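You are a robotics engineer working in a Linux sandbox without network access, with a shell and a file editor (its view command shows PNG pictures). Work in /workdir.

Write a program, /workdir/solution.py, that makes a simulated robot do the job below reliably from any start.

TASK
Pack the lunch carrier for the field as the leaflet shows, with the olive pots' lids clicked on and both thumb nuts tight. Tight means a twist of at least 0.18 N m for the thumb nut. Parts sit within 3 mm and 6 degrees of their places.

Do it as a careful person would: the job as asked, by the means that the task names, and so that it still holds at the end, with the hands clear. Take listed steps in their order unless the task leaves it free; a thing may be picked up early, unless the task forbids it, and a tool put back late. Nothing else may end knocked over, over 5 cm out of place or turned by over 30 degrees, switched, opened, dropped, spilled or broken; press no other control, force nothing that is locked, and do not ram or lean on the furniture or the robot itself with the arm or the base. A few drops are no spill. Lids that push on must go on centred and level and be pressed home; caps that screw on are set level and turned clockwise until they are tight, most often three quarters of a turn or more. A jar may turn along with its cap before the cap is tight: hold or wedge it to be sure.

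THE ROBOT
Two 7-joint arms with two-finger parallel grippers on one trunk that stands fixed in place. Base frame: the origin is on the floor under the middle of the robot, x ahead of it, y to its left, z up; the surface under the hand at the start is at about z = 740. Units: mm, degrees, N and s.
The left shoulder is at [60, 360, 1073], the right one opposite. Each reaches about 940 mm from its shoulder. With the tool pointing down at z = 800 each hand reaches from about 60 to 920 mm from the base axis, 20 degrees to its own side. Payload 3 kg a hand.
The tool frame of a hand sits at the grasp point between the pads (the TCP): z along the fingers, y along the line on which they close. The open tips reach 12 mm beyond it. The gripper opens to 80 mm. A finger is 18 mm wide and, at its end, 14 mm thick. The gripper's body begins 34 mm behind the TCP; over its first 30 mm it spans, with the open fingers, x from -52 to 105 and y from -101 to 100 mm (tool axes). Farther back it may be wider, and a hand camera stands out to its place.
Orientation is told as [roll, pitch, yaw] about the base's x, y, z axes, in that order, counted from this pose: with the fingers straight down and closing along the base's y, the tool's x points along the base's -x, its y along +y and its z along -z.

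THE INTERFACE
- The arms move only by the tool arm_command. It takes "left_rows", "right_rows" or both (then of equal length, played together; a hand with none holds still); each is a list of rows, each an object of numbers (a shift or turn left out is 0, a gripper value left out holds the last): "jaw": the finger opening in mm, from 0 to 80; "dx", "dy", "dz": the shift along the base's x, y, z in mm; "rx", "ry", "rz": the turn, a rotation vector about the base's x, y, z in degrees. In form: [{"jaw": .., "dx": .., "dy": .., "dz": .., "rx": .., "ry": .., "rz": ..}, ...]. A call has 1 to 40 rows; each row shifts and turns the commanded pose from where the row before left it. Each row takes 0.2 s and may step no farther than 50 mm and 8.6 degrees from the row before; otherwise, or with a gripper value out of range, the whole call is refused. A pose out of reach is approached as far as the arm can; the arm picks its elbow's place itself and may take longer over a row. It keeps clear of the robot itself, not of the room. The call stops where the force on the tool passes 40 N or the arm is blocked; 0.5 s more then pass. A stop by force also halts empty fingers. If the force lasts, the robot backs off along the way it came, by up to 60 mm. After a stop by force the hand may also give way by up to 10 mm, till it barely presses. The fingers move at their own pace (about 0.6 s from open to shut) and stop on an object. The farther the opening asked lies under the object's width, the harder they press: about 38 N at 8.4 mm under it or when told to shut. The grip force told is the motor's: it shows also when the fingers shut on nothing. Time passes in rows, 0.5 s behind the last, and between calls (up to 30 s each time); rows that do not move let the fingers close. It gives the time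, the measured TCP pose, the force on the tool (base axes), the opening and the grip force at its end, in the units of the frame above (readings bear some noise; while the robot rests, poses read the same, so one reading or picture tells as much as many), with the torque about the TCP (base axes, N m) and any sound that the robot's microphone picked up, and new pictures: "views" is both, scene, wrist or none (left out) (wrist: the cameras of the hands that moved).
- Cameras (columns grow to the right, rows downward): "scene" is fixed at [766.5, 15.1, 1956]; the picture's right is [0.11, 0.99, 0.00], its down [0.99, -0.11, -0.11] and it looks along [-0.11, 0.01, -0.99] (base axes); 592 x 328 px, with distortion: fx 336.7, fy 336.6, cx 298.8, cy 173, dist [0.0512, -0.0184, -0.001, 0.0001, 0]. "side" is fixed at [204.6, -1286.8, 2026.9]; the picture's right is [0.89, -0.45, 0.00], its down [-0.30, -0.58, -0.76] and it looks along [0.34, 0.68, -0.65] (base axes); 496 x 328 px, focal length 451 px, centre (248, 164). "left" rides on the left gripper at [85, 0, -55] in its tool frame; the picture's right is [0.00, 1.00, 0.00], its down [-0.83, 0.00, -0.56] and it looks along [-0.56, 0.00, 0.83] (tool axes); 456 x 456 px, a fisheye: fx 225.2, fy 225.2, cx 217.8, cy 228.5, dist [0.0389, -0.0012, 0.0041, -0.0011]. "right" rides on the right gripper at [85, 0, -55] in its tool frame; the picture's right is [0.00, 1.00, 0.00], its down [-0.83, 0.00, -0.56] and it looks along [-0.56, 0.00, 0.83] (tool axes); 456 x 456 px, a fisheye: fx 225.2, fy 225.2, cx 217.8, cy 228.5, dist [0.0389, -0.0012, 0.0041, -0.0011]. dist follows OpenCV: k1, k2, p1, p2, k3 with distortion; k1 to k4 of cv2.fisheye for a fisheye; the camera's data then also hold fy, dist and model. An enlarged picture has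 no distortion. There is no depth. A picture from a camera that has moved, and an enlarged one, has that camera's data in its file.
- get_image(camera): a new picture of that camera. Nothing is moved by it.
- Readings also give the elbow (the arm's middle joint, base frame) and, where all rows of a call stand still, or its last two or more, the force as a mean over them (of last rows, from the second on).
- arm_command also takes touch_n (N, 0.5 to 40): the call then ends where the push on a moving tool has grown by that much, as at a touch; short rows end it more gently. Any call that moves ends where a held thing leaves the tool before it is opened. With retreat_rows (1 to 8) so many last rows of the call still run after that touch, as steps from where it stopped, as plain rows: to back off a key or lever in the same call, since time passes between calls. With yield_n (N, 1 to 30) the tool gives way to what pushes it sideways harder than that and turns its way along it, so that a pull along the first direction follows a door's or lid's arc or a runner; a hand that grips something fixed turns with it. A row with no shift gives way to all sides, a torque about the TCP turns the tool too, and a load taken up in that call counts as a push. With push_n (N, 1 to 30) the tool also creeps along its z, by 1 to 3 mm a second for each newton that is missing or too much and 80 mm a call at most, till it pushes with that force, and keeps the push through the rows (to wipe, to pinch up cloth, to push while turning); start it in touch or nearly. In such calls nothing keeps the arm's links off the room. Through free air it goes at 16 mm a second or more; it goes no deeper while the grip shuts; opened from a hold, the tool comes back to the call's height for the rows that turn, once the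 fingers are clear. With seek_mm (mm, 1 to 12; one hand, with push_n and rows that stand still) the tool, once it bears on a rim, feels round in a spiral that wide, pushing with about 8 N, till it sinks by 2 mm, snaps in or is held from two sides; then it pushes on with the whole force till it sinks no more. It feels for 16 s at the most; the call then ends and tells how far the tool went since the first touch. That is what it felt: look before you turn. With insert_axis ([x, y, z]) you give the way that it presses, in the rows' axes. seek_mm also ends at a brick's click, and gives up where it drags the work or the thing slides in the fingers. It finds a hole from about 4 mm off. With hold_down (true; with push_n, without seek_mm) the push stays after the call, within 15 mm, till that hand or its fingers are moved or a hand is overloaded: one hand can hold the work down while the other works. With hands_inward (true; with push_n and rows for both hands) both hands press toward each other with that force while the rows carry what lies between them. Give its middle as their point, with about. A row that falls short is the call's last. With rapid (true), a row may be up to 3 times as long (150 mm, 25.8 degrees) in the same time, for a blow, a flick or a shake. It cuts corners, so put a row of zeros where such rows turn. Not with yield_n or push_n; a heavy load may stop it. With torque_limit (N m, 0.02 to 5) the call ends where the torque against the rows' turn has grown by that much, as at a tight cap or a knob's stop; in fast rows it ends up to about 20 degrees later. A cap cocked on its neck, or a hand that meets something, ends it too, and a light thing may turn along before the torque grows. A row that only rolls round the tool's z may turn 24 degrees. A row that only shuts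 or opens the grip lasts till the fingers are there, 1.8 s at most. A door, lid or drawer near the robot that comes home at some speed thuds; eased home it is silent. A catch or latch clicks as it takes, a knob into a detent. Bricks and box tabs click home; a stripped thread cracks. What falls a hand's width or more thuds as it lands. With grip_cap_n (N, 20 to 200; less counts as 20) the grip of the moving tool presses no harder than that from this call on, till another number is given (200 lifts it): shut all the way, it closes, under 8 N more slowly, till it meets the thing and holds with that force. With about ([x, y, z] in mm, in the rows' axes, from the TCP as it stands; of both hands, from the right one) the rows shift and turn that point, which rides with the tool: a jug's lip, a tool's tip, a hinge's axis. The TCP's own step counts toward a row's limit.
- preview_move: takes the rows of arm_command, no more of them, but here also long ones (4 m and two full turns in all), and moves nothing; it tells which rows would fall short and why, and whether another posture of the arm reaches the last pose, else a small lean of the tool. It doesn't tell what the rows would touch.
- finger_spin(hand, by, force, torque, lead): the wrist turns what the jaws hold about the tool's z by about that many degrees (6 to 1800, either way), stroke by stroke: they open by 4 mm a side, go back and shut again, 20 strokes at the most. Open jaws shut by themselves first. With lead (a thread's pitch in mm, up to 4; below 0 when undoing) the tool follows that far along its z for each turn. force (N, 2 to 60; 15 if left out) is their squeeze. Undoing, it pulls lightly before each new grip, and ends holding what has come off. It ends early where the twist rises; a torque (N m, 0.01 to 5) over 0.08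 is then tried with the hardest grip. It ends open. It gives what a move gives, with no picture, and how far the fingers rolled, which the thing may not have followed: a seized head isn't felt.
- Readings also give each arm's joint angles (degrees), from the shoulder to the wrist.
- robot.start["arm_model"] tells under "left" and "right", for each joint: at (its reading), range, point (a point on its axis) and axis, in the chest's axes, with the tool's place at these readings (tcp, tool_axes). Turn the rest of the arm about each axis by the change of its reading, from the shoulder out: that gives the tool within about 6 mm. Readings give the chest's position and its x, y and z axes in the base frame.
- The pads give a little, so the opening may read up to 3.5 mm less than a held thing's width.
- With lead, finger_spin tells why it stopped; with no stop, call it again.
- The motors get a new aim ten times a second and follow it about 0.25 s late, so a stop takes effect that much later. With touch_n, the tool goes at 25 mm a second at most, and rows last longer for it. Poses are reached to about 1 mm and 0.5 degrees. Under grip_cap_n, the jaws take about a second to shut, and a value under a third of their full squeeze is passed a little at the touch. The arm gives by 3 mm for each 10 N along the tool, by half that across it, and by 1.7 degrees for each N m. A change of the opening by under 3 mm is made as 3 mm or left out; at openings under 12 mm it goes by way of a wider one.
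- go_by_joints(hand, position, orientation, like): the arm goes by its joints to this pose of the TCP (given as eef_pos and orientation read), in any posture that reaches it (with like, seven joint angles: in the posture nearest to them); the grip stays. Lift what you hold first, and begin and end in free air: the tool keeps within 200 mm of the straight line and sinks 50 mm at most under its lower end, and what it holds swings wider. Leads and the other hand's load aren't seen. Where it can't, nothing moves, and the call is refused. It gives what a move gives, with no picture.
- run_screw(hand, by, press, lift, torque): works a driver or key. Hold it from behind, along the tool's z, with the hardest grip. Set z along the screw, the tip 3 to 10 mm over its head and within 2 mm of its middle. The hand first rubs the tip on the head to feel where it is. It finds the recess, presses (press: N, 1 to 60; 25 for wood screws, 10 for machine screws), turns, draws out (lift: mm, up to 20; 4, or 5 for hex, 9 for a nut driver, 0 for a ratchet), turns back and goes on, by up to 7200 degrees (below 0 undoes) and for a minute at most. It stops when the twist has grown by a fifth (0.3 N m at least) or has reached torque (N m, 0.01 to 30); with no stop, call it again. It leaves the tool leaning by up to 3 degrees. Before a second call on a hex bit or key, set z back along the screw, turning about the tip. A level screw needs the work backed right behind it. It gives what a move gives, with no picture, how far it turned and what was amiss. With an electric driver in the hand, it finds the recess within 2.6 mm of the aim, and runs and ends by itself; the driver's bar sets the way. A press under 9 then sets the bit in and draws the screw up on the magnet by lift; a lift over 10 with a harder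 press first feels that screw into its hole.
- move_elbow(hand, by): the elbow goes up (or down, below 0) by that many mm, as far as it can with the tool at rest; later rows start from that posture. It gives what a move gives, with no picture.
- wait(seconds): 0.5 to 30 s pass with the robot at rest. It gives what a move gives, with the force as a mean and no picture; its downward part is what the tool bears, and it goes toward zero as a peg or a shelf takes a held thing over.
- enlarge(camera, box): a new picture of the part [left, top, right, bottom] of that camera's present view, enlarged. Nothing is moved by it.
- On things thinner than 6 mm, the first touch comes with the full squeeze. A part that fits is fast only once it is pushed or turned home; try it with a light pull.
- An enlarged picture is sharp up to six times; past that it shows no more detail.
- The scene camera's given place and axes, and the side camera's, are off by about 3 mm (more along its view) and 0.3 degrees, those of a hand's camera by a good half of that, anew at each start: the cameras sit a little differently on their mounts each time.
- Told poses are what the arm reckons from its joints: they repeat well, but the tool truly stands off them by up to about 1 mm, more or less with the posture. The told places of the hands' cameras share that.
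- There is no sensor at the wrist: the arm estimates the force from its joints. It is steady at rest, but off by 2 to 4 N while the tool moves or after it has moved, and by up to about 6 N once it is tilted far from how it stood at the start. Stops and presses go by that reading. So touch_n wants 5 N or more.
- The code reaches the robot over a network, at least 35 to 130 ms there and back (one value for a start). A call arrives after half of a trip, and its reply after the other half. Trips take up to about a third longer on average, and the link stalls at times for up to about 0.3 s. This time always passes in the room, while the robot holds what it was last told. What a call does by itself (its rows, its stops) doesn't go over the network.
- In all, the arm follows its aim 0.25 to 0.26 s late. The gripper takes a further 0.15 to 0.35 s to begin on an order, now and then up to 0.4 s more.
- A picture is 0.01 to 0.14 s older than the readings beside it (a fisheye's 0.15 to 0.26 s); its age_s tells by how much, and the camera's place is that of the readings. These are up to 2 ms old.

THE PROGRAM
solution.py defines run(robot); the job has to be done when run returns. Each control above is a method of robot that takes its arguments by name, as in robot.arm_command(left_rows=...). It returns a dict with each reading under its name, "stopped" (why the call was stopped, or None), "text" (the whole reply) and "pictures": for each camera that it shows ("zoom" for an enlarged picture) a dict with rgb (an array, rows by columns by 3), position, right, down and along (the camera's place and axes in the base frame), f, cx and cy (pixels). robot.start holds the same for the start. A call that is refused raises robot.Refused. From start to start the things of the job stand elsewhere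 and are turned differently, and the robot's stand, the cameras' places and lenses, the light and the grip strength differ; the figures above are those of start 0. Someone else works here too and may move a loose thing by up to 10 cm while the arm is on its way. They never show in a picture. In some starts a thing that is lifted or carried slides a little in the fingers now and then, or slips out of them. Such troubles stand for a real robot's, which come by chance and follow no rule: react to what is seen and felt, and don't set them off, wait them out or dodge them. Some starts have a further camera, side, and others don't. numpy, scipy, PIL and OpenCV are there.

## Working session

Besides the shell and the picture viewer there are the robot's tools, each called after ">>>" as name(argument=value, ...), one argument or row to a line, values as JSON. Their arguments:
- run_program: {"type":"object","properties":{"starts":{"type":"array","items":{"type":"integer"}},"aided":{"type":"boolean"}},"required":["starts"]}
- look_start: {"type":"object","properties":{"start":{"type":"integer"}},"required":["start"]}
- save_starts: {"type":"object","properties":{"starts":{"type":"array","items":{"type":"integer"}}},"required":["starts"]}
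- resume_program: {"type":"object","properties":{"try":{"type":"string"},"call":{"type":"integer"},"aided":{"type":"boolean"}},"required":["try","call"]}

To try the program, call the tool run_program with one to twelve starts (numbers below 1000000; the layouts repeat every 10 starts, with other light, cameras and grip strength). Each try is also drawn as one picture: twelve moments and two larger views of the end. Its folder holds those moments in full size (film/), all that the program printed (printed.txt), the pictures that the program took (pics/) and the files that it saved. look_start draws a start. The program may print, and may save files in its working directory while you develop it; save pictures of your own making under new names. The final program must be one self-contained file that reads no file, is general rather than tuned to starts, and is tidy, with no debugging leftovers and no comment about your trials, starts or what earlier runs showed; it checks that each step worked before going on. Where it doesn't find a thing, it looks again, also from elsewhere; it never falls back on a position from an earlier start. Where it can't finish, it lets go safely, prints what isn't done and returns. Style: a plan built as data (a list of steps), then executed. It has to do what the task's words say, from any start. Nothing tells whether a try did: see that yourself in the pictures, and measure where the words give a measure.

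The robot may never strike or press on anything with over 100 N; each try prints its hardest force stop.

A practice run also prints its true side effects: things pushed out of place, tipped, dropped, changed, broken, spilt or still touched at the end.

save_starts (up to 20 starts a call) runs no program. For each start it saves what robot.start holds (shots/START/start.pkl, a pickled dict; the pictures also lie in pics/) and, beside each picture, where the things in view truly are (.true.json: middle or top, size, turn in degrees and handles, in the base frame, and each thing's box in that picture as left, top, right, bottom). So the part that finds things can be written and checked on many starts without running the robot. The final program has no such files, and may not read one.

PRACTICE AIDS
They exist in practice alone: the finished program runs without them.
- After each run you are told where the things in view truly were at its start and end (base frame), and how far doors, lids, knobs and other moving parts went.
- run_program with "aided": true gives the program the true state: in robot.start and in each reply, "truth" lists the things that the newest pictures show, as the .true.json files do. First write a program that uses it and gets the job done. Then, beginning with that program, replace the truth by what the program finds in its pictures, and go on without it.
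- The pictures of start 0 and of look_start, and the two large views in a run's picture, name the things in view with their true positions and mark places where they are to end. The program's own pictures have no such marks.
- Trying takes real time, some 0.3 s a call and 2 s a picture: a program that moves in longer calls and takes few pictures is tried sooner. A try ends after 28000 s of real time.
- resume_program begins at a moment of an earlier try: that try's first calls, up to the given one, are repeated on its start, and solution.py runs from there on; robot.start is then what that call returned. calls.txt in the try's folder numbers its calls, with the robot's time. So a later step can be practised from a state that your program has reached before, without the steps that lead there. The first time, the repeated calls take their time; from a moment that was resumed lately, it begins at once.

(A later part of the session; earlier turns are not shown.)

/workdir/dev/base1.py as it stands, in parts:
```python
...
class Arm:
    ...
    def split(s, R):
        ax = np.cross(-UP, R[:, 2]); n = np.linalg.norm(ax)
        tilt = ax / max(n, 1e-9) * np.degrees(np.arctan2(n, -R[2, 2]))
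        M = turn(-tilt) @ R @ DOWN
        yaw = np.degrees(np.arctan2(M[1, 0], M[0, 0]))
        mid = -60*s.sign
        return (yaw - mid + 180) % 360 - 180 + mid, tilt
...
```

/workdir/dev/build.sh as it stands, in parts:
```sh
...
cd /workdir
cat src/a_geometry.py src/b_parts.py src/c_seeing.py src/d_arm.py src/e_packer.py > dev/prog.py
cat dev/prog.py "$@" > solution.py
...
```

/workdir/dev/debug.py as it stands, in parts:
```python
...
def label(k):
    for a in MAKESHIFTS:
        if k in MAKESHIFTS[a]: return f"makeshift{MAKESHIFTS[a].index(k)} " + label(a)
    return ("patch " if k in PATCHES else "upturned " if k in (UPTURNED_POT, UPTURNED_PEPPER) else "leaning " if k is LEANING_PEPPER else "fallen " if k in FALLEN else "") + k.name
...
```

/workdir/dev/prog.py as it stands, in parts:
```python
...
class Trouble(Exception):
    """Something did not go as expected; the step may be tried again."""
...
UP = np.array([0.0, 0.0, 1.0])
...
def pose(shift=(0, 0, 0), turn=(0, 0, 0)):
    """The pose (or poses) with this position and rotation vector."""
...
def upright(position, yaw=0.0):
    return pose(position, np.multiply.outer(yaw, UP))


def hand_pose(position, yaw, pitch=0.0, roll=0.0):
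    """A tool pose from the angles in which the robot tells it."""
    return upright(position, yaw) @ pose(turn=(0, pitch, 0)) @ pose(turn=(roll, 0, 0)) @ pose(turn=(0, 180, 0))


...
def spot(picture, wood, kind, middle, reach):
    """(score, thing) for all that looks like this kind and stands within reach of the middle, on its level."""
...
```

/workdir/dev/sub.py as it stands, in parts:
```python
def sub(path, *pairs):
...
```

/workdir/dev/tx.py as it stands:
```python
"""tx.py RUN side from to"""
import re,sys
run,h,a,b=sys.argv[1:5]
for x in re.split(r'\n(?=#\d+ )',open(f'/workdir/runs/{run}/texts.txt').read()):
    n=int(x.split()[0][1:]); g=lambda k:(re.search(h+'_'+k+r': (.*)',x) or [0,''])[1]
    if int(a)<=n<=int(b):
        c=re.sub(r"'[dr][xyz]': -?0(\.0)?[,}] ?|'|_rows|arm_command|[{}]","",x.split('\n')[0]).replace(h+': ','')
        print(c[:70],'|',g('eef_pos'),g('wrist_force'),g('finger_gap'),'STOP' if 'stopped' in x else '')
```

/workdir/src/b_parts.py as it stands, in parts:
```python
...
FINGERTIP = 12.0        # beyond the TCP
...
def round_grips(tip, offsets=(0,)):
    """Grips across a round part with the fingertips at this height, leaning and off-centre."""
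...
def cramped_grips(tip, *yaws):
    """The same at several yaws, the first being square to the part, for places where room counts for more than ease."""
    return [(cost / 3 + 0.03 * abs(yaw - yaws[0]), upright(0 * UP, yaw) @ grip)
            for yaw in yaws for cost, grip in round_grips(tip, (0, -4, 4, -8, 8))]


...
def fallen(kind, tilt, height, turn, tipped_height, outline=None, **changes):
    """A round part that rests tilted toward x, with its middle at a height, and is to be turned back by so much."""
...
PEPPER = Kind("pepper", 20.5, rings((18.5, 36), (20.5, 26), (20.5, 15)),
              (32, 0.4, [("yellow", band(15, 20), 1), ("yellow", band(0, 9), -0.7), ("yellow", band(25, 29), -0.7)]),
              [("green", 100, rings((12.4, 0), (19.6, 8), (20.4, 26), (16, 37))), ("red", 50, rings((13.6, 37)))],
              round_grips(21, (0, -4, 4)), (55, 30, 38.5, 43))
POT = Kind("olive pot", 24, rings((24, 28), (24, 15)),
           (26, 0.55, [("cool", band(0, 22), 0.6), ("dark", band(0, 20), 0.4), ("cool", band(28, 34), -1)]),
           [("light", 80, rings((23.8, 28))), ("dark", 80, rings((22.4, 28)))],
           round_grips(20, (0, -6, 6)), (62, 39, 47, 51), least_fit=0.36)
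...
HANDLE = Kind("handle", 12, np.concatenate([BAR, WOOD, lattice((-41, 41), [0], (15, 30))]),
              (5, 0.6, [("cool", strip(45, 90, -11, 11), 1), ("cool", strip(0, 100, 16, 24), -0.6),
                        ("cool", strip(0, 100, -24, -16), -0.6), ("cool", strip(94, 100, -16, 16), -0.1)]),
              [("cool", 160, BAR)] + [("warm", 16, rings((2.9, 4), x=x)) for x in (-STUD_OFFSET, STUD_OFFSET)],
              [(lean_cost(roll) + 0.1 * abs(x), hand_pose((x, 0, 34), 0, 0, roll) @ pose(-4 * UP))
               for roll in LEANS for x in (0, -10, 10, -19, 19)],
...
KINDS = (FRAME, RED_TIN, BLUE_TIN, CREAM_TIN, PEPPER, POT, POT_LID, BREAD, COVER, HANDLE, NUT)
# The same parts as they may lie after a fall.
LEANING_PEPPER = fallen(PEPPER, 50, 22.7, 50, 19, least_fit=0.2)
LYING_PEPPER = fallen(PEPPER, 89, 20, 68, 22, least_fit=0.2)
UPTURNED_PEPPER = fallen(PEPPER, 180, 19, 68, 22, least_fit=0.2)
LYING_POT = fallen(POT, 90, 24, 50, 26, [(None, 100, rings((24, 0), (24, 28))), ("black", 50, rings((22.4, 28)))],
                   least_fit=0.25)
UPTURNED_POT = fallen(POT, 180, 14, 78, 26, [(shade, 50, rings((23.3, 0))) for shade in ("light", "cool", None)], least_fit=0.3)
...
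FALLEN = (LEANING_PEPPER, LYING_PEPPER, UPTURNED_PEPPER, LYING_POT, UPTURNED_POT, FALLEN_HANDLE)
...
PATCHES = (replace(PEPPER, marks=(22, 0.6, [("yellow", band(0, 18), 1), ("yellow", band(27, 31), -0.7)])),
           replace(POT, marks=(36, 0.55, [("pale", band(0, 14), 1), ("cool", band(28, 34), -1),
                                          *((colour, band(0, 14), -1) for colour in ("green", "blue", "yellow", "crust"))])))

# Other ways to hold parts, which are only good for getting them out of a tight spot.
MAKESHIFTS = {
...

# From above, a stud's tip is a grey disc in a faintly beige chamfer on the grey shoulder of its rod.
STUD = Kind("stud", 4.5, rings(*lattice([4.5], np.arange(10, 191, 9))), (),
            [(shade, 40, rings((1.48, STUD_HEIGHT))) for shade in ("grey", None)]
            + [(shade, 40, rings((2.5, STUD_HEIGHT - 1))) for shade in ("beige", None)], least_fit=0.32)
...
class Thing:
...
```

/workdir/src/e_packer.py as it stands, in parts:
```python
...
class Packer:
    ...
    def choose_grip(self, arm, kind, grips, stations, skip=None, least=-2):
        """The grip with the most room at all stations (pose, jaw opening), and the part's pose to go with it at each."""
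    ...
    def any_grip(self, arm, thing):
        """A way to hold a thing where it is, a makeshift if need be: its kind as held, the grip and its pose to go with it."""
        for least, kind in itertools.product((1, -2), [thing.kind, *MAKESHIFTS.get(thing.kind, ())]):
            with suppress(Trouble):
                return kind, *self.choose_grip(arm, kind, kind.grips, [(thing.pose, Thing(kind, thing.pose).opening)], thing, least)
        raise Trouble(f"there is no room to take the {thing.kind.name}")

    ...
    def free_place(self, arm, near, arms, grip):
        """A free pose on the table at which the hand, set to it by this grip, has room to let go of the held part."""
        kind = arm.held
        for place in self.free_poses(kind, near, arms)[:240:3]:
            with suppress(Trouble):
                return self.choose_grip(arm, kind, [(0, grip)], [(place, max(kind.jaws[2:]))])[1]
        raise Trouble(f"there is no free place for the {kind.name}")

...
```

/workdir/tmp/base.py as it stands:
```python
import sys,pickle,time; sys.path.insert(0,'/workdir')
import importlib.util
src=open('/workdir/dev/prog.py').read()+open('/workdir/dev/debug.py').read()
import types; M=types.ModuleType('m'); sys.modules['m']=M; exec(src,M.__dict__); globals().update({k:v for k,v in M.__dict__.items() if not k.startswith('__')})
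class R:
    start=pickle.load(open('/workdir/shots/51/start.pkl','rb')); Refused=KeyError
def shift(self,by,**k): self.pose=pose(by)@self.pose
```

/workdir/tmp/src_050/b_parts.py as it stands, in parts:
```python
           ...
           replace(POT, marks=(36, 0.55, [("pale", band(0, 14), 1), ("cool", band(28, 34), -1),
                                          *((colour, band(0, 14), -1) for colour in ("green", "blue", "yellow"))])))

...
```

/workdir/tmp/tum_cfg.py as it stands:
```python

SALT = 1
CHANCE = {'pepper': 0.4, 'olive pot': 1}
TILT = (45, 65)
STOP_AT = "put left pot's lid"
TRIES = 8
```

```bash
cd /workdir && grep -n "blue tin \|mount\|fit red tin\|fit frame" runs/051_start55/dbg.txt | grep -v "carry\|new \[" | cut -c1-200 | head -40; cat dev/lg.sh
```

```text
9:  #4 p1 fit blue tin 0.62 at [ 850.3 -186.5  740. ] yaw 92.0 d [ 1.06 -1.39 -2.02] | err [ 2.3 -1.5  0. ] yaw -88.0 tilt 0
12:  #6 p2 fit blue tin 0.62 at [ 849.  -184.3  740. ] yaw 92.1 d [-0.09 -1.15  0.14] | err [1.  0.7 0. ] yaw -88.0 tilt 0
18:  #6 p2 fit frame 0.61 at [811.6  19.9 740. ] yaw 89.5 d [ 2.18  0.29 -0.51] | err [ 1.6 -0.1  0. ] yaw -90.0 tilt 0
27:  #9 p3 fit red tin 0.59 at [845.5 260.6 740. ] yaw 94.5 d [-1.31 -3.38  0.54] | err [-0.5  2.6  0. ] yaw -85.0 tilt 0
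33:  #11 p4 fit red tin 0.58 at [845.3 259.3 740. ] yaw 94.6 d [ 0.26 -3.12  0.61] | err [-0.7  1.3  0. ] yaw -85.0 tilt 0
34:  #11 p4 fit frame 0.60 at [809.7  21.1 740. ] yaw 89.9 d [ 0.33 -1.58 -0.05] | err [-0.3  1.1  0. ] yaw -90.0 tilt 0
41:  #14 p5 fit frame 0.61 at [807.6  19.3 740. ] yaw 89.9 d [ 3.94  0.13 -0.12] | err [-2.4 -0.7  0. ] yaw -90.0 tilt 0
42:  #14 p5 fit blue tin 0.51 at [ 848.3 -184.4  740. ] yaw 90.1 d [ 2.34  1.42 -1.92] | err [0.3 0.6 0. ] yaw -88.0 tilt 0
44:  #15 p6 fit frame 0.61 at [807.7  18.8 740. ] yaw 90.0 d [-0.51 -0.04  0.12] | err [-2.3 -1.2  0. ] yaw -90.0 tilt 0
56:  mount [ 0.73 -0.44 -2.16] [ 0.23 -0.06 -0.06] [ 0.    0.   -0.06  0.02 -0.02 -0.01 -0.  ] 9
68:  mount [-1.02 -1.2   0.95] [-0.12 -0.01  0.01] [-0.   -0.    0.07 -0.08  0.05 -0.03  0.01] 9
72:  #66 p29 fit red tin 0.52 at [846.4 257.4 740. ] yaw 94.6 d [ 2.14 -0.3   0.6 ] | err [ 0.4 -0.6  0. ] yaw -85.0 tilt 0
80:  #67 p30 fit red tin 0.63 at [846.8 257.6 740. ] yaw 94.6 d [ 0.18 -0.44  0.04] | err [ 0.8 -0.4  0. ] yaw -85.0 tilt 0
82:  #71 p31 fit red tin 0.44 at [846.8 258.  740. ] yaw 94.6 d [ 0.38 -0.06 -0.06] | err [ 0.8 -0.   0. ] yaw -85.0 tilt 0
86:  #90 p32 fit red tin 0.54 at [810.6  20.  745. ] yaw -90.1 d [-0.57  0.43] | err [ 0.6 -1.   0. ] yaw -90.0 tilt 0
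88:  #92 p33 fit red tin 0.54 at [810.6  20.1 745. ] yaw -90.1 d [-0.09 -0.07] | err [ 0.6 -0.9  0. ] yaw -90.0 tilt 0
101:  #114 p37 fit blue tin 0.46 at [ 847.6 -186.2  740. ] yaw 163.2 d [  0.74  -0.66 -10.82] | err [-0.4 -1.2  0. ] yaw -88.0 tilt 0
114:  #152 p42 fit red tin 0.52 at [761.1   1.5 745. ] yaw -88.7 d [ 0.75 -0.92] | err [ 0.1 -0.5  0. ] yaw -89.0 tilt 0
124:  #173 p46 fit red tin 0.53 at [760.6   1.8 745. ] yaw -88.7 d [-0.34 -0.5 ] | err [-0.4 -0.2  0. ] yaw -89.0 tilt 0
127:  #177 p48 fit red tin 0.52 at [761.    1.6 745. ] yaw -88.7 d [0.16 0.38] | err [-0.  -0.4  0. ] yaw -89.0 tilt 0
138:  #201 p52 fit red tin 0.52 at [761.    1.7 745. ] yaw -88.7 d [-0.11  0.05] | err [ 0.  -0.3  0. ] yaw -89.0 tilt 0
141:  #205 p54 fit red tin 0.51 at [761.1   1.8 745. ] yaw -88.7 d [-0.01  0.11] | err [ 0.1 -0.2  0. ] yaw -89.0 tilt 0
151:  #230 p58 fit red tin 0.65 at [761.9   1.8 745. ] yaw -88.7 d [-0.    0.79] | err [ 0.9 -0.2  0. ] yaw -89.0 tilt 0
154:  #234 p60 fit red tin 0.64 at [761.9   1.9 745. ] yaw -88.7 d [-0.11 -0.  ] | err [ 0.9 -0.1  0. ] yaw -89.0 tilt 0
169:  #258 p65 fit blue tin 0.60 at [ 847.  -187.2  740. ] yaw 92.2 d [ 1.89 -0.87  0.24] | err [-1.  -2.2  0. ] yaw -88.0 tilt 0
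171:  #260 p66 fit blue tin 0.64 at [ 847.1 -186.4  740. ] yaw 92.5 d [-1.21 -1.98  0.48] | err [-0.9 -1.4  0. ] yaw -88.0 tilt 0
238:  #277 p74 fit red tin 0.57 at [761.8   1.8 745. ] yaw -88.7 d [ 0.07 -0.09] | err [ 0.8 -0.2  0. ] yaw -89.0 tilt 0
305:  #337 p86 fit red tin 0.53 at [761.1   2.  745. ] yaw -88.7 d [-0.23 -0.71] | err [0.1 0.  0. ] yaw -89.0 tilt 0
307:== put blue tin (call 339)
310:  #346 p90 fit blue tin 0.64 at [ 848.3 -185.2  740. ] yaw 92.3 d [ 0.44 -1.93  0.32] | err [ 0.3 -0.2  0. ] yaw -88.0 tilt 0
317:  #347 p91 fit blue tin 0.79 at [ 848.4 -185.5  740. ] yaw 92.3 d [-0.32 -0.1  -0.03] | err [ 0.4 -0.5 -0. ] yaw -88.0 tilt 0
318:  grip blue tin [([114.0, -0.0, -0.0], 15.1), ([115.0, -0.0, 0.0], 13.7)]
319:  #351 p92 fit blue tin 0.51 at [ 848.4 -185.8  740. ] yaw 92.2 d [-0.35  0.01 -0.11] | err [ 0.4 -0.8 -0. ] yaw -88.0 tilt 0
343:put blue tin: the blue tin doesn't go into its seat
344:  grip blue tin [([68.0, -0.0, 0.0], 49.3)]
350:  #421 p95 fit blue tin 0.70 at [648.9 105.5 740. ] yaw 46.2 d [ 2.57 -0.61  0.22] | err [0.9 0.5 0. ] yaw -134.0 tilt 0
352:  #422 p96 fit blue tin 0.77 at [648.7 104.9 740. ] yaw 46.3 d [-0.63 -0.23  0.05] | err [ 0.7 -0.1  0. ] yaw -134.0 tilt 0
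353:  grip blue tin [([116.0, -0.0, 0.0], 15.1), ([69.0, -0.0, 0.0], 50.6)]
354:  #426 p97 fit blue tin 0.55 at [648.5 104.5 740. ] yaw 46.0 d [-0.37 -0.13 -0.24] | err [ 0.5 -0.5 -0. ] yaw -134.0 tilt 0
378:put blue tin: the blue tin doesn't go into its seat
#!/bin/sh
# lg.sh RUN from to
awk "/== $2/{p=1} /== $3/{if(p&&n>0)exit} p{n++; print}" /workdir/runs/$1/dbg.txt | grep -vE "fit (olive pot|pot lid|bread|handle|thumb nut|carrier lid|pepper|cream tin|blue tin|red tin|fallen handle) .* 740\. \] " | sed 's/stopped in row //; s/(right hand*//; s/(left hand)*//; s/  */ /g' | cut -c1-${4:-120}
```

```bash
cd /workdir && cat dev/debug.py | cut -c1-260; cat dev/catches.py
```

```text
# ======================= debug layer
import pickle, time, traceback
np.set_printoptions(precision=2, suppress=True, linewidth=200)
LOG = []; TEXTS = []; STATE = dict(step="", calls=0, reply=None)
class Spy:
    def __init__(s, robot): s._r = robot; s.start = robot.start; s.Refused = robot.Refused
    def __getattr__(s, name):
        def call(**k):
            r = getattr(s._r, name)(**k); STATE["calls"] += 1; STATE["reply"] = r
            if name in ("enlarge", "get_image"): STATE["npic"] = STATE.get("npic", 0) + 1
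            else:
                STATE["moves"] = STATE.get("moves", 0) + 1
                TEXTS.append(f"#{STATE['calls']} {name} " + str({a: (b if not a.endswith('rows') else (len(b), {q: round(sum(x.get(q, 0) for x in b), 1) for q in ('dx', 'dy', 'dz', 'rx', 'ry', 'rz')}, b[-1].get('jaw'))) for a, b in k.items()}) + "\n" + "\n".jo
            if name == "finger_spin": print(f"  #{STATE['calls']} spin {k['by']} {k['torque']} rolled", r.get("fingers rolled"), r.get("strokes"), r[k["hand"] + "_eef_pos"], r[k["hand"] + "_orientation"], r[k["hand"] + "_finger_gap"], r["clock"], r["stopped"])
            elif r.get("stopped"): print("    stop:", r["stopped"][:28], r["stopped"][28:][:60] if "changed by as much" not in r["stopped"] else "touch", [r[a + "_eef_pos"] for a in ("left", "right") if a + "_rows" in k or k.get("hand") == a], [r[a + "_wrist_f
            for l in r["text"].splitlines():
                if l.startswith("heard") or "out of reach" in l: print("    " + l)
            return r
        return call
def truth_near(name_pose):
    t = (STATE["reply"] or {}).get("truth")
    if not t: return ""
    t = t["things"] if isinstance(t, dict) else t
    if not t: return ""
    o = min(t, key=lambda o: norm(np.r_[o["centre"][:2], o["foot_top_z"][0]] - origin(name_pose)))
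    d = origin(name_pose) - np.r_[o["centre"][:2], o["foot_top_z"][0]]
    extra = "".join(f" || frame {f['centre'][:2]} {f['yaw']}" for f in t if f["name"] == "carrier frame" and STATE["step"].startswith("tighten"))
    return (f" | err {d.round(1)} yaw {o['yaw']} tilt {o['tilt']}" if norm(d) < 25 else "") + extra
def label(k):
    for a in MAKESHIFTS:
        if k in MAKESHIFTS[a]: return f"makeshift{MAKESHIFTS[a].index(k)} " + label(a)
    return ("patch " if k in PATCHES else "upturned " if k in (UPTURNED_POT, UPTURNED_PEPPER) else "leaning " if k is LEANING_PEPPER else "fallen " if k in FALLEN else "") + k.name
_fit = fit
def fit(pictures, outline, guess, reach, free=(0, 1), axes=None):
    found, score = _fit(pictures, outline, guess, reach, free, axes); picture = pictures[-1]
    if len(pictures) > 1 and axes is None:
        if STATE.get("best", (0, 0))[0] == (STATE["calls"], id(outline)) and score <= STATE["best"][1] + 0.005: return found, score
        STATE["best"] = ((STATE["calls"], id(outline)), score)
    name = [label(k) for k in KINDS + (STUD,) + FALLEN if k.outline[0] is outline[0]][0]
    if len(pictures) == 1 and name in ("fallen pepper", "fallen olive pot") and reach == 12: return found, score
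    d = inv(guess if axes is None else axes) @ found @ inv(guess) @ (guess if axes is None else axes)
    print(f"  #{STATE['calls']} p{STATE['npic']} {'pair' if len(pictures) > 1 else 'hand' if axes is not None else 'fit'} {name} {score:.2f} at {origin(found).round(1)} yaw {bearing(found[:3,0]):.1f} d {np.r_[origin(d), rotation_vector(d)][list(free)]}" + (tru
    LOG.append(dict(n=STATE["calls"], npic=STATE["npic"], step=STATE["step"], name=name, edges=len(outline), camera=picture.camera, data={k: v for k, v in picture.data.items() if k != "rgb"}, first=dict(camera=pictures[0].camera, npic=STATE["npic"] - 1, data={
    return found, score
_cal = Arm.calibrate
def cal(self, sightings, point):
    _cal(self, sightings, point); print("  mount", origin(self.mount), rotation_vector(self.mount), self.zeros, len(sightings))
Arm.calibrate = cal
_carry = Packer.carry
def carry(self, arm, place):
    go = arm.go; t0 = time.process_time()
    def spy(*goals, **k):
        print(f"  carry {arm.held.name} cpu {time.process_time() - t0:.1f}", " ".join(str(int(origin(g)[2] - TABLE - arm.grip[2, 3])) for g in goals)); return go(*goals, **k)
    arm.go = spy
    try: _carry(self, arm, place)
    finally: del arm.go
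Packer.carry = carry
SNAPS = []; RESUME = None; STOP_AT = None
def freeze(x):
    if isinstance(x, Kind): return ("Kind", label(x))
    if isinstance(x, Step): return ("Step", x.action, x.name)
    if isinstance(x, Thing): return ("Thing", freeze(vars(x)))
    if isinstance(x, np.ndarray): return ("array", x.tolist())
    if isinstance(x, dict): return {k: freeze(v) for k, v in x.items()}
    if isinstance(x, list): return [freeze(v) for v in x]
    return x.item() if isinstance(x, np.generic) else x
def thaw(x):
    if isinstance(x, tuple) and x:
        if x[0] == "Kind": return [k for k in KINDS + (STUD,) + FALLEN + PATCHES + tuple(sum(MAKESHIFTS.values(), [])) if label(k) == x[1]][0]
        if x[0] == "Step": return [s for s in PLAN if (s.action, s.name) == x[1:]][0]
        if x[0] == "Thing": return Thing(**thaw(x[1]))
        if x[0] == "array": return np.array(x[1])
    if isinstance(x, dict): return {k: thaw(v) for k, v in x.items()}
    if isinstance(x, list): return [thaw(v) for v in x]
    return x
_init = Packer.__init__
def init(self, robot):
    if RESUME:
        STATE["calls"] = RESUME["call"]
        pics = {s: robot.get_image(camera=s) for s in ("left", "right")}
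        robot.start = dict(robot.wait(seconds=0.5), arm_model=robot.start["arm_model"], pictures={s: p["pictures"][s] for s, p in pics.items()})
    _init(self, robot)
    if RESUME:
        vars(self).update(thaw(RESUME["state"]))
        for s, a in self.arms.items(): vars(a).update(thaw(RESUME["arms"][s])); a.read(robot.start)
        index = [i for i, s in enumerate(PLAN) if f"{s.action} {s.name}" == RESUME["step"]][0]
        self.first = PLAN[index]
Packer.__init__ = init
_do = Packer.do
def do(self, step):
    if getattr(self, "first", None):
        if step is not self.first: return
        self.first = None
    if STOP_AT == f"{step.action} {step.name}": raise SystemError("stopped as asked")
    STATE["step"] = f"{step.action} {step.name}"; print(f"== {STATE['step']} (call {STATE['calls']})")
    SNAPS.append(dict(call=STATE["calls"], step=STATE["step"], index=[i for i, s in enumerate(PLAN) if s is step][0], state=freeze({k: v for k, v in vars(self).items() if k not in ("robot", "arms")}),
                      arms={a.side: freeze({k: v for k, v in vars(a).items() if k not in ("robot", "lens")}) for a in self.arms.values()}))
    return _do(self, step)
Packer.do = do
_choose = Packer.choose_grip
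def choose_grip(self, arm, kind, grips, stations, skip=None, least=-2):
    c = _choose(self, arm, kind, grips, stations, skip, least); pts = self.obstacles(skip)
    print("  grip", label(kind), [(arm.angles(p @ c[0]).round().tolist(), round(float(arm.clearance(p @ c[0], g, pts)), 1)) for p, (_, g) in zip(c[1:], stations)]); return c
Packer.choose_grip = choose_grip
_refresh = Packer.refresh
def refresh(self, arm):
    old = list(self.loose); _refresh(self, arm)
    new = [t for t in self.loose if not any(o.kind is t.kind and apart(o.place, t.place) < 15 for o in old)]
    gone = [t for t in old if not any(o.kind is t.kind and apart(o.place, t.place) < 15 for o in self.loose)]
    if new or gone: print(f"  #{STATE['calls']} new", [(label(t.kind), *t.place[:2].round().astype(int).tolist()) for t in new], "gone", [(label(t.kind), *t.place[:2].round().astype(int).tolist()) for t in gone])
Packer.refresh = refresh
_match = Packer.match; MATCHES = []
def match(self, pictures, kind, guesses):
    MATCHES.append(dict(npic=STATE["npic"], n=STATE["calls"], name=label(kind), guesses=np.array(guesses), truth=STATE["reply"].get("truth"), pics=[dict(npic=STATE["npic"] - len(pictures) + 1 + i, camera=p.camera, data={k: v for k, v in p.data.items() if k != 
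    pickle.dump(MATCHES, open("matches.pkl", "wb"))
    t0 = time.process_time(); t, s = _match(self, pictures, kind, guesses)
    print(f"  #{STATE['calls']} MATCH p{STATE['npic']} {label(t.kind)} {s:.2f} {t.place.round(1)} yaw {bearing(t.pose[:3,0]):.0f} tilt {np.degrees(np.arccos(min(1, t.pose[2,2]))):.0f} cpu {time.process_time() - t0:.0f}" + truth_near(t.pose)); return t, s
Packer.match = match
_lower = Arm.lower
def lower(self, height, beyond):
    z = self.place[2]; p = self.place.copy(); _lower(self, height, beyond); print(f"  lowered: left {height - (z - self.place[2]):.1f} side {(self.place - p)[:2]} F {self.force} gap {self.gap}")
Arm.lower = lower
_try = Arm.try_torque
def try_torque(self):
    t = _try(self); print(f"  TORQUE {t:.2f}"); return t
Arm.try_torque = try_torque
_run = run
def run(robot):
    t0 = time.time()
    import contextlib, io
    out = io.StringIO()
    with contextlib.redirect_stdout(out):
        try: _run(Spy(robot))
        except Exception: print(traceback.format_exc())
    open("dbg.txt", "w").write(out.getvalue())
    print("\n".join(l[:110] for l in out.getvalue().splitlines() if l and not l.startswith(("  ", "==")))[-200:])
    open("texts.txt", "w").write("\n".join(TEXTS))
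    pickle.dump(LOG, open("log.pkl", "wb")); pickle.dump(SNAPS, open("snaps.pkl", "wb"))
    print("calls", STATE["calls"], "real", int(time.time() - t0), "clock", STATE["reply"].get("clock"))
import re,sys,glob,collections
n=collections.Counter(); H=collections.defaultdict(list)
for f in sorted(x for a in sys.argv[1:] for x in glob.glob(f'/workdir/runs/{a}*/dbg.txt')):
    for b in open(f).read().split('\n== ')[1:]:
        name=b.split(' (')[0]
        if not name.startswith('put'): continue
        ev=[]
        for l in b.splitlines():
            if 'lowered' in l: ev.append(l.split()[2])
            elif ' hand ' in l and ' d [' in l: ev.append('('+','.join(str(round(float(v))) for v in l.split(' d [')[1].split(']')[0].split())+')')
            elif l.startswith('put') and ':' in l and ('seat' in l or 'place' in l or 'way' in l or 'tipped' in l): ev.append('!')
        if len(ev)>1: print(f.split('/')[3].replace('_start','.'),name[4:],' '.join(ev)[:110])
        elif ev: H[name.split()[-1] if 'carrier' not in name else 'cover'].append(float(ev[0]))
print({k:(len(v),min(v),max(v)) for k,v in H.items()})
```

```bash
cd /workdir && python3 dev/catches.py 037 043 050 051 | grep -v pepper | cut -c1-170; python3 dev/tx.py 051_start55 right 348 362; python3 dev/tx.py 051_start55 right 423 436
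```

```text
037.24 left pot's lid 3.1 0.4
037.24 left nut -0.5 -0.1
037.51 red tin 130.6 0.3
037.51 left nut 0.3 -0.2
037.51 right nut 2.6 0.4
037.52 cream tin 32.1 33.8 32.5 -0.5
037.52 handle 10.9 5.0 11.9 7.8 -0.5
037.52 left nut -0.4 0.4
037.54 left nut 0.3 -0.3
037.68 right pot's lid 2.9 -0.2
037.68 left nut -0.1 0.1
037.69 left pot's lid 3.0 5.6 2.6 1.7 6.6 5.0 4.8 6.6 1.8 4.4 6.1 ! 3.6 0.8
037.69 cream tin 33.2 32.2 32.3 30.8 31.8 32.5 1.2
037.69 left nut 0.1 0.6
037.70 left nut -0.0 0.0
037.71 blue tin 82.1 80.3 82.1 82.6 -0.0
037.71 bread 0.0 0.1
037.71 left nut -0.3 0.1
037.72 blue tin 3.0 -0.0
037.72 left nut 0.7 0.2
037.73 left nut -0.6 0.2
037.74 left nut -0.3 -0.1
037.75 left nut -0.5 -0.4
043.77 right pot's lid 3.6 0.2
043.77 left nut -0.8 0.3
043.85 red tin 130.4 -1.0
043.85 blue tin 78.5 78.6 81.0 0.3
043.85 left pot 5.6 0.3 -0.2
043.88 blue tin 80.5 1.5
043.88 left pot's lid 3.5 0.4
043.88 left nut -1.1 0.7
043.89 red tin 133.2 -1.0
043.89 left pot's lid 3.5 3.8 3.6 0.6
043.89 cream tin 33.8 33.3 34.3 31.6 32.7 31.7 30.1 33.0 -0.3
043.89 bread -0.7 0.4
043.89 left nut 0.4 0.3
043.90 left pot's lid 2.5 2.8 3.3 0.2
043.90 left nut -0.5 0.2
043.91 left pot 6.2 6.3 5.7 6.6 6.1 11.6 6.2 6.4 5.9 6.1 10.6 ! 5.6 -0.3
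043.91 left pot's lid 3.8 0.0
043.91 bread 0.7 0.5
043.91 left nut -0.4 -0.4
043.92 red tin 128.5 -0.3
043.92 left nut -0.1 0.4
043.93 right pot's lid 3.1 0.3
043.93 left nut -0.5 -0.4
043.94 cream tin 32.8 31.9 32.5 0.3
043.94 left nut 0.1 2.5 -0.3
043.95 bread -0.4 -0.0
043.95 left nut -0.7 -0.3
043.96 cream tin 29.9 32.8 31.0 0.3
043.96 left nut -0.7 2.4 -0.8
043.97 left nut 2.1 -0.4
050.51 left pot 8.2 8.0 7.9 8.3 7.8 7.4 8.0 7.6 8.0 7.9 7.8 ! 0.1 0.0
050.51 right pot 19.4 ! ! !
051.50 left pot -0.2 -0.4
051.50 right pot -0.7 0.0 0.1 ! 0.6 -0.7
051.52 red tin 132.1 0.5
051.53 blue tin 82.2 78.9 80.8 0.6
051.55 blue tin 82.0 81.4 82.3 83.4 82.5 82.5 82.9 84.2 83.6 1.8 2.6 ! 0.7 83.2 82.6 83.8 83.6 83.1 83.7 83.3 82.6 83.4 79.0 8
051.55 right pot -0.9 -0.3
051.57 red tin 131.1 131.8 -0.5
#348  (14, dx: 20.1, dy: 10.7, dz: -16.4, rx: 0.3, ry: -0.2, rz: -89.7 | [791.4, -211.7, 957.9] [-1.9, 1.2, 1.6] 14.9 
#349  (1, , 20.0) | [791.3, -211.8, 958.2] [-2.0, 1.2, 1.5] 19.7 
#350  (30, dx: -0.4, dy: -0.1, dz: -139.9, rx: -0.2, ry: 0.1, rz: 0.1, | [791.5, -211.5, 818.4] [-0.9, 1.0, 3.4] 19.7 
#352  (9, dx: -0.5, dy: -0.4, dz: -30.1, rx: 0.3, ry: 0.2, rz: 0.1, No | [790.6, -212.3, 788.2] [0.1, 1.5, 1.1] 19.7 
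#353  (3, dx: 0.4, dy: 0.4, dz: 0.1, rx: -0.2, rz: 0.1, None) | [790.6, -212.3, 788.3] [0.2, 1.5, 1.2] 19.7 
#354  (3, dx: 0.4, dy: 0.4, rx: -0.2, rz: 0.1, None) | [791.7, -212.0, 788.2] [-0.6, 0.6, 1.0] 19.7 
#355  (3, dx: -0.7, dy: 0.1, dz: 0.1, rx: 0.3, ry: 0.2, rz: -0.4, None | [790.9, -211.3, 788.6] [-0.3, -0.3, 0.5] 19.7 
#356  (1, , 0.0), grip_cap_n: 200 | [791.4, -211.6, 789.1] [-0.4, 0.2, 1.1] 4.8 
#357  (2, dz: 17.2, , None) | [790.3, -211.6, 805.6] [0.1, 0.3, -2.7] 4.6 
#358  (16, dx: -86.3, dy: 188.0, dz: 190.7, rx: 0.1, ry: -0.4, rz: -0. | [704.8, -23.3, 997.1] [-1.6, 1.0, -1.0] 4.6 
#359  (13, dx: -1.0, dy: -0.3, dz: -53.8, rx: -0.2, ry: 0.2, , None),  | [703.8, -23.6, 942.4] [-3.6, 1.1, -0.5] 4.6 
#360  (16, dz: -24.0, , None), touch_n: 5 | [703.6, -23.4, 925.3] [-1.2, 0.7, 0.5] 4.6 STOP
#361  (1, dz: 8.0, , None) | [703.3, -23.7, 932.9] [-1.5, 1.2, -1.3] 4.6 
#362  (16, dz: -24.0, , None), touch_n: 5 | [703.7, -23.5, 924.7] [-0.9, 1.7, -2.5] 4.6 STOP
#423  (14, dx: 17.2, dy: -11.8, dz: -17.3, ry: -0.1, rz: -85.6, None) | [588.3, 127.6, 958.6] [-1.5, 1.5, 0.8] 14.6 
#424  (1, , 20.0) | [588.4, 127.6, 958.5] [-1.5, 1.5, 0.8] 19.7 
#425  (31, dx: 0.5, dy: 0.3, dz: -140.2, rx: 0.2, rz: -0.3, None), tou | [588.8, 127.4, 820.2] [-1.3, 1.4, 2.3] 19.7 
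#427  (9, dx: 0.1, dy: 0.5, dz: -31.9, rx: 0.1, rz: 0.2, None), touch_ | [588.6, 127.5, 787.7] [-1.2, 0.0, 1.2] 19.7 
#428  (3, dx: 0.3, dy: 0.4, dz: 0.6, rx: -0.3, rz: -0.1, None) | [589.0, 128.4, 788.0] [0.6, 0.9, -0.5] 19.7 
#429  (3, dx: -0.1, dy: -0.5, dz: 0.3, rx: -0.3, rz: -0.1, None) | [589.1, 128.5, 788.1] [0.4, -0.4, -0.1] 19.7 
#430  (3, dx: -0.2, dy: -0.6, dz: 0.2, rx: 0.5, ry: -0.2, rz: -0.1, No | [588.5, 127.1, 789.1] [-0.7, 1.0, -0.7] 19.7 
#431  (1, , 0.0), grip_cap_n: 200 | [588.5, 127.2, 789.0] [-0.3, 1.5, -0.3] 4.6 
#432  (5, dz: 50.0, , None) | [588.7, 127.5, 838.0] [-1.0, 1.1, -4.5] 4.6 
#433  (18, dx: 117.3, dy: -151.5, dz: 158.3, rx: -0.1, ry: 0.2, rz: 46 | [705.8, -24.4, 996.7] [-1.4, 1.6, -2.3] 4.6 
#434  (13, dx: 0.3, dy: 0.4, dz: -53.4, rx: -0.1, ry: -0.1, rz: 0.2, N | [706.2, -24.1, 943.0] [-1.9, 0.7, -1.1] 4.6 
#435  (3, dy: 0.1, rx: 0.3, ry: 0.1, rz: -0.3, None) | [706.0, -24.0, 943.4] [-1.9, 1.1, -1.2] 4.6 
#436  (3, dx: 0.2, dz: -0.4, rx: -0.1, ry: -0.2, rz: -0.3, None) | [705.9, -24.1, 942.8] [-1.6, 1.1, -0.7] 4.6 
```

```bash
cd /workdir && cp -r src tmp/src_051 && cat dev/sub.py && cat tmp/t_room.py | cut -c1-220
```

```text
def sub(path, *pairs):
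    path='/workdir/src/'+path if '/' not in path else path
    s=open(path).read()
    for a,b in pairs:
        if isinstance(a,tuple):
            i=s.index(a[0]); j=s.index(a[1],i) if a[1] else len(s); s=s[:i]+b+s[j:]
        else:
            assert s.count(a)==1, (s.count(a), a)
            s=s.replace(a,b)
    open(path,'w').write(s)
exec(open('/workdir/tmp/base.py').read())
Packer.choose_grip=M._choose
def state(run,name):
    snap=[s for s in pickle.load(open(f'/workdir/runs/{run}/snaps.pkl','rb')) if s['step']==name][0]; step=PLAN[snap['index']]
    p=Packer(R); vars(p).update(thaw(snap['state']))
    for s,a in p.arms.items(): vars(a).update(thaw(snap['arms'][s]))
    return p,p.arms[step.hand],step
if __name__=='__main__':
  for run,name in (('034_start52','put right pot'),('034_start52',"put right pot's lid"),('034_start51',"put left pot's lid"),('034_start65',"put right pot")):
    p,arm,step=state(run,name); kind=step.kind; print(run,name)
    for (c,g),(pitch,off) in zip(kind.grips,itertools.product(LEANS,(0,-6,6))):
        if pitch not in (0,-5,-10,-15,-22,10): continue
        gap=max(kind.jaws[2:])
        try: _,seat=p.choose_grip(arm,kind,[(0,g)],[(p.seat(step),gap)])
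        except Trouble: continue
        r={n:round(float(arm.clearance(seat@g,gap,t.body())),1) for n,t in p.packed.items()}
        if min(r.values())-c>-1.3: print('  ',pitch,off,round(c,1),arm.angles(seat@g).round()[0],{n:v for n,v in r.items() if v<8},round(arm.slack(arm.overhead(seat@g,g))))
```

```bash
cd /workdir/dev && python3 - <<'E'
from sub import sub
sub('b_parts.py',
 ('''    return [(cost / 3 + 0.03 * abs(yaw - yaws[0]), upright(0 * UP, yaw) @ grip)
            for yaw in yaws for cost, grip in round_grips(tip, (0, -4, 4, -8, 8))]''',
  '''    return [(cost / 3 + 0.03 * abs(yaw - yaws[0]), upright(0 * UP, yaw + side) @ grip)
            for yaw, side in lattice(yaws, (0, 180)) for cost, grip in round_grips(tip, (0, -4, 4, -8, 8))]'''),
 ('LEANING_PEPPER = fallen(PEPPER, 50, 22.7, 50, 19, least_fit=0.2)','LEANING_PEPPER = fallen(PEPPER, 50, 22.7, 50, 19, play=5.5, least_fit=0.2)'),
 ('LYING_PEPPER = fallen(PEPPER, 89, 20, 68, 22, least_fit=0.2)','LYING_PEPPER = fallen(PEPPER, 89, 20, 68, 22, play=5.5, least_fit=0.2)'),
 (('# Other ways to hold parts','# From above, a stud'),
'''# Other ways to hold parts, as (grips, jaws), which are only good for getting them out of a tight spot.
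MAKESHIFTS = {
    HANDLE: [([(1, hand_pose((19, 0, 34), yaw, pitch, roll) @ pose(-4 * UP))
               for yaw, pitch, roll in lattice((0, 180), (-28, 28), (-22, 0, 22))], HANDLE.jaws),
             ([(1, hand_pose((78, 0, 1), yaw, pitch) @ pose((9 * np.sign(pitch), 0, -FINGERTIP)))
               for yaw, pitch in lattice((0, 180), (-28, -15, 0, 15, 28, 42))], (34, 0, 24, 30))],
    LYING_POT: [(cramped_grips(34, 90, 75, 105, 65, 115), (44, 19, 27.5, 42)), (cramped_grips(19, 0, -12, 12), LYING_POT.jaws)],
    **{kind: [(cramped_grips(19, 0, -10, 10), PEPPER.jaws), (cramped_grips(19, 90, *range(20, 161, 20)), (55, 27, 40, 49))]
       for kind in (LEANING_PEPPER, LYING_PEPPER)},
    **{kind: [(cramped_grips(20, 0), PEPPER.jaws)] for kind in (PEPPER, UPTURNED_PEPPER)},
    **{kind: [(cramped_grips(20, 0), POT.jaws)] for kind in (POT, UPTURNED_POT)},
}

'''),
 ('("green", "blue", "yellow", "crust")','("green", "blue", "yellow")'))
sub('e_packer.py',
 (('        for least, kind in itertools.product((1, -2)','        raise Trouble(f"there is no room to take'),
'''        ways = [(thing.kind, thing.kind.grips)]
        ways += [(replace(thing.kind, jaws=jaws, tipped=None), grips) for grips, jaws in MAKESHIFTS.get(thing.kind, ())]
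        for least, (kind, grips) in itertools.product((1, -2), ways):
            with suppress(Trouble):
                return kind, *self.choose_grip(arm, kind, grips, [(thing.pose, Thing(kind, thing.pose).opening)], thing, least)
'''),
 ('''        """A free pose on the table at which the hand, set to it by this grip, has room to let go of the held part."""''',
  '''        """A free pose on the table where the held part can be let go from this grip, and the first arm can take it again."""'''),
 ('''                return self.choose_grip(arm, kind, [(0, grip)], [(place, max(kind.jaws[2:]))])[1]''',
  '''                place = self.choose_grip(arm, kind, [(0, grip)], [(place, max(kind.jaws[2:]))])[1]
                self.choose_grip(arms[0], kind, kind.grips, [(place, kind.jaws[0])])
                return place'''))
sub('/workdir/dev/debug.py',
 ('''    for a in MAKESHIFTS:
        if k in MAKESHIFTS[a]: return f"makeshift{MAKESHIFTS[a].index(k)} " + label(a)
''','''    if k not in KINDS + (STUD,) + FALLEN + PATCHES: return f"makeshift{k.jaws[2]} " + label([a for a in MAKESHIFTS if a.outline is k.outline][0])
'''),
 ('''[k for k in KINDS + (STUD,) + FALLEN + PATCHES + tuple(sum(MAKESHIFTS.values(), [])) if label(k) == x[1]][0]''',
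  '''[k for k in KINDS + (STUD,) + FALLEN + PATCHES if label(k) == (x[1].split(" ", 1)[1] if x[1].startswith("makeshift") else x[1])][0]'''))
E
cd /workdir; dev/build.sh dev/debug.py dev/tumble.py tmp/tum_cfg.py; for s in 50 53 54 55; do echo == $s; dev/tl.sh 051_start$s | grep -E "INJECT|MATCH|^put|makeshift" | cut -c1-135 | head -24; done
```

```text
1622 solution.py
== 50
  INJECT pepper 4 15 [622. 123. 818.] [([583.0, 113.0, 763.0], 49)]
put far left pepper: INJ
  #185 MATCH p57 leaning pepper 0.53 [583.7 112.1 740. ] yaw 136 tilt 0 cpu 5 | err [ 0.7 -0.9 11. ] yaw -107.0 tilt 49
  #197 MATCH p63 leaning pepper 0.51 [583.6 112.  740. ] yaw 135 tilt 0 cpu 5 | err [ 0.6 -1.  11. ] yaw -107.0 tilt 49
put far left pepper: the pepper has been moved
  #241 MATCH p74 pepper 0.56 [582.9 190.  740. ] yaw 0 tilt 0 cpu 5 | err [-0.1 -1.   0. ] yaw -70.0 tilt 0
  #304 MATCH p88 pepper 0.55 [671.6 353.9 740. ] yaw 0 tilt 0 cpu 5 | err [ 0.6 -1.1  0. ] yaw 174.0 tilt 0
  INJECT olive pot 15 15 [763.  28. 922.] [([762.0, 34.0, 816.0], 0)]
put left pot: INJ
  #452 MATCH p130 olive pot 0.82 [761.4  33.9 801.3] yaw -87 tilt 0 cpu 89 | err [-0.6 -0.1 -0.7] yaw -64.0 tilt 0
  #460 MATCH p134 olive pot 0.88 [761.6  33.8 801.6] yaw -87 tilt 0 cpu 6 | err [-0.4 -0.2 -0.4] yaw -64.0 tilt 0
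  grip makeshift0 olive pot [([78.0, -15.0, -0.0], 2.7)]
  grip makeshift0 olive pot [([55.0, -15.0, 0.0], 30.6)]
  #510 new [('olive pot', 765, -246)] gone [('makeshift0 olive pot', 766, -247)]
  #518 MATCH p146 olive pot 0.80 [ 764.2 -246.2  740. ] yaw 0 tilt 0 cpu 6 | err [-0.8 -0.2  0. ] yaw -87.0 tilt 0
  INJECT olive pot 16 18 [720. -22. 911.] [([766.0, -27.0, 816.0], 180)]
put right pot: INJ
  #583 MATCH p170 upturned olive pot 0.44 [765.6 -27.2 800. ] yaw -87 tilt 0 cpu 87 | err [-0.4 -0.2 -2. ] yaw -33.0 tilt 180
  #591 MATCH p174 upturned olive pot 0.49 [767.1 -27.5 799.9] yaw -87 tilt 5 cpu 6 | err [ 1.1 -0.5 -2.1] yaw -33.0 tilt 180
  grip makeshift0 olive pot [([73.0, 5.0, -5.0], 0.8)]
  grip makeshift0 olive pot [([55.0, 5.0, -0.0], 25.9)]
  #613 new [('patch olive pot', 763, -250)] gone [('makeshift0 olive pot', 766, -247)]
  #621 MATCH p180 upturned olive pot 0.52 [ 766.3 -246.9  740. ] yaw 0 tilt 0 cpu 5 | err [0.3 0.1 0. ] yaw -51.0 tilt 180
  #648 MATCH p185 fallen olive pot 0.36 [ 651.8 -207.1  740. ] yaw -121 tilt 0 cpu 5 | err [-0.2 -0.1  4. ] yaw -30.0 tilt 90
== 53
  INJECT pepper 19 19 [783.  23. 861.] [([787.0, 28.0, 771.0], 0)]
put far left pepper: INJ
  #231 MATCH p71 pepper 0.59 [785.8  27.4 750.8] yaw -89 tilt 0 cpu 82 | err [-1.2 -0.6 -1.2] yaw -74.0 tilt 0
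  #239 MATCH p75 pepper 0.63 [785.6  27.5 751.3] yaw -89 tilt 0 cpu 6 | err [-1.4 -0.5 -0.7] yaw -74.0 tilt 0
  #297 MATCH p87 pepper 0.55 [695.6 320.3 740. ] yaw 0 tilt 0 cpu 6 | err [-1.4 -0.7  0. ] yaw 5.0 tilt 0
  INJECT pepper 21 21 [736. -25. 937.] [([729.0, -24.0, 772.0], 89)]
put near right pepper: INJ
  #364 MATCH p111 fallen pepper 0.50 [728.6 -23.7 752. ] yaw -138 tilt 0 cpu 85 | err [-0.4  0.3  9. ] yaw -46.0 tilt 89
  #372 MATCH p115 fallen pepper 0.49 [728.6 -23.7 752. ] yaw -138 tilt 0 cpu 6 | err [-0.4  0.3  9. ] yaw -46.0 tilt 89
  grip makeshift0 pepper [([-138.0, -15.0, 0.0], 3.7)]
  grip makeshift0 pepper [([-50.0, -15.0, 0.0], 15.7)]
  #391 new [('patch pepper', 634, 319)] gone [('makeshift0 pepper', 636, 320)]
  #399 MATCH p121 fallen pepper 0.43 [635.6 320.3 740. ] yaw -49 tilt 0 cpu 6 | err [-1.4  0.3  9. ] yaw 42.0 tilt 89
  #425 MATCH p126 pepper 0.54 [630.3 320.1 740. ] yaw 0 tilt 0 cpu 6 | err [-0.7 -0.9  0. ] yaw 134.0 tilt 0
  INJECT pepper 12 22 [642. 141. 859.] [([576.0, 113.0, 760.0], 89)]
put near left pepper: INJ
  #492 MATCH p143 fallen pepper 0.39 [574.6 111.6 740. ] yaw 97 tilt 0 cpu 6 | err [-1.4 -1.4  9. ] yaw 8.0 tilt 89
  #504 MATCH p149 fallen pepper 0.39 [574.7 111.8 740. ] yaw 97 tilt 0 cpu 5 | err [-1.3 -1.2  9. ] yaw 8.0 tilt 89
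  #533 MATCH p154 pepper 0.55 [663.7 352.5 740. ] yaw 0 tilt 0 cpu 5 | err [-1.3 -0.5  0. ] yaw 90.0 tilt 0
  INJECT olive pot 13 17 [676.  25. 925.] []
put left pot: INJ
  #682 MATCH p194 upturned olive pot 0.28 [759.7  32.6 790.8] yaw -89 tilt 0 cpu 89
  #690 MATCH p198 upturned olive pot 0.30 [761.3  33.  774.9] yaw -89 tilt 3 cpu 6
  #766 MATCH p224 olive pot 0.29 [753.7 -16.8 815.5] yaw -89 tilt 0 cpu 88
== 54
  INJECT olive pot 15 18 [697.  26. 935.] [([1135.0, -1442.0, 24.0], 90)]
put left pot: INJ
  #350 MATCH p97 olive pot 0.34 [767.2  33.9 791.3] yaw -89 tilt 23 cpu 87
  #359 MATCH p101 upturned olive pot 0.34 [766.   34.9 781.8] yaw -89 tilt 0 cpu 6
  #434 MATCH p127 upturned olive pot 0.28 [764.4 -30.1 782.6] yaw -91 tilt 9 cpu 90
  #442 MATCH p131 olive pot 0.31 [759.8 -33.7 788. ] yaw -90 tilt 19 cpu 6
put right pot: no olive pot is to be found
  #537 MATCH p170 upturned olive pot 0.25 [764.3 -28.9 780.7] yaw -90 tilt 6 cpu 81
  #545 MATCH p174 olive pot 0.34 [765.9 -31.  790.3] yaw -90 tilt 20 cpu 5
put right pot: no olive pot is to be found
  #636 MATCH p211 upturned olive pot 0.27 [763.1 -26.7 780.9] yaw -90 tilt 3 cpu 90
  #644 MATCH p215 upturned olive pot 0.31 [764.3 -27.8 782.4] yaw -90 tilt 4 cpu 6
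put right pot: no olive pot is to be found
  #739 MATCH p254 upturned olive pot 0.28 [764.9 -29.2 782.7] yaw -91 tilt 9 cpu 87
  #747 MATCH p258 olive pot 0.31 [757.5 -31.3 789.6] yaw -90 tilt 20 cpu 6
put right pot: no olive pot is to be found
  #838 MATCH p295 upturned olive pot 0.28 [763.3 -25.8 780.9] yaw -91 tilt 1 cpu 86
  #846 MATCH p299 olive pot 0.32 [757.3 -33.1 791.3] yaw -90 tilt 23 cpu 5
put right pot: no olive pot is to be found
  #937 MATCH p336 olive pot 0.27 [754.1 -20.  812.3] yaw -90 tilt 2 cpu 86
  #945 MATCH p340 olive pot 0.34 [764.4 -35.2 793.5] yaw -92 tilt 25 cpu 6
put right pot: no olive pot is to be found
  #1035 MATCH p377 upturned olive pot 0.28 [766.7 -32.4 783.3] yaw -90 tilt 14 cpu 82
  #1043 MATCH p381 olive pot 0.36 [765.5 -30.  789.6] yaw -90 tilt 19 cpu 6
== 55
  INJECT pepper 12 21 [633. 116. 818.] [([650.0, 157.0, 760.0], 89)]
put near left pepper: INJ
  #275 MATCH p73 fallen pepper 0.36 [651.5 155.3 740. ] yaw 146 tilt 0 cpu 5 | err [ 1.5 -1.7  8. ] yaw 54.0 tilt 89
  #287 MATCH p79 fallen pepper 0.34 [651.5 155.4 740. ] yaw 146 tilt 0 cpu 5 | err [ 1.5 -1.6  8. ] yaw 54.0 tilt 89
  #313 MATCH p84 pepper 0.48 [654.4 361.2 740. ] yaw 0 tilt 0 cpu 5 | err [ 1.4 -0.8  0. ] yaw -104.0 tilt 0
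put blue tin: the blue tin doesn't go into its seat
put blue tin: the blue tin doesn't go into its seat
  INJECT olive pot 13 18 [654.  29. 925.] []
put left pot: INJ
  #563 MATCH p118 olive pot 0.78 [665.1  99.6 740. ] yaw 0 tilt 0 cpu 6 | err [ 0.1 -0.4  0. ] yaw -93.0 tilt 0
  INJECT olive pot 14 14 [763. -22. 922.] [([762.0, -28.0, 816.0], 0)]
put right pot: INJ
  #656 MATCH p148 olive pot 0.83 [761.8 -28.  801. ] yaw -88 tilt 0 cpu 91 | err [-0.2 -0.  -1. ] yaw -86.0 tilt 0
  #664 MATCH p152 olive pot 0.90 [761.9 -27.8 801.5] yaw -88 tilt 0 cpu 6 | err [-0.1  0.2 -0.5] yaw -86.0 tilt 0
  grip makeshift0 olive pot [([-78.0, -15.0, 0.0], 3.1)]
  grip makeshift0 olive pot [([55.0, -15.0, 0.0], 37.1)]
  #684 new [('olive pot', 769, -254)] gone [('makeshift0 olive pot', 769, -256)]
  #692 MATCH p158 olive pot 0.79 [ 769.1 -254.2  740. ] yaw 0 tilt 0 cpu 5 | err [ 0.1 -0.2  0. ] yaw 49.0 tilt 0
```

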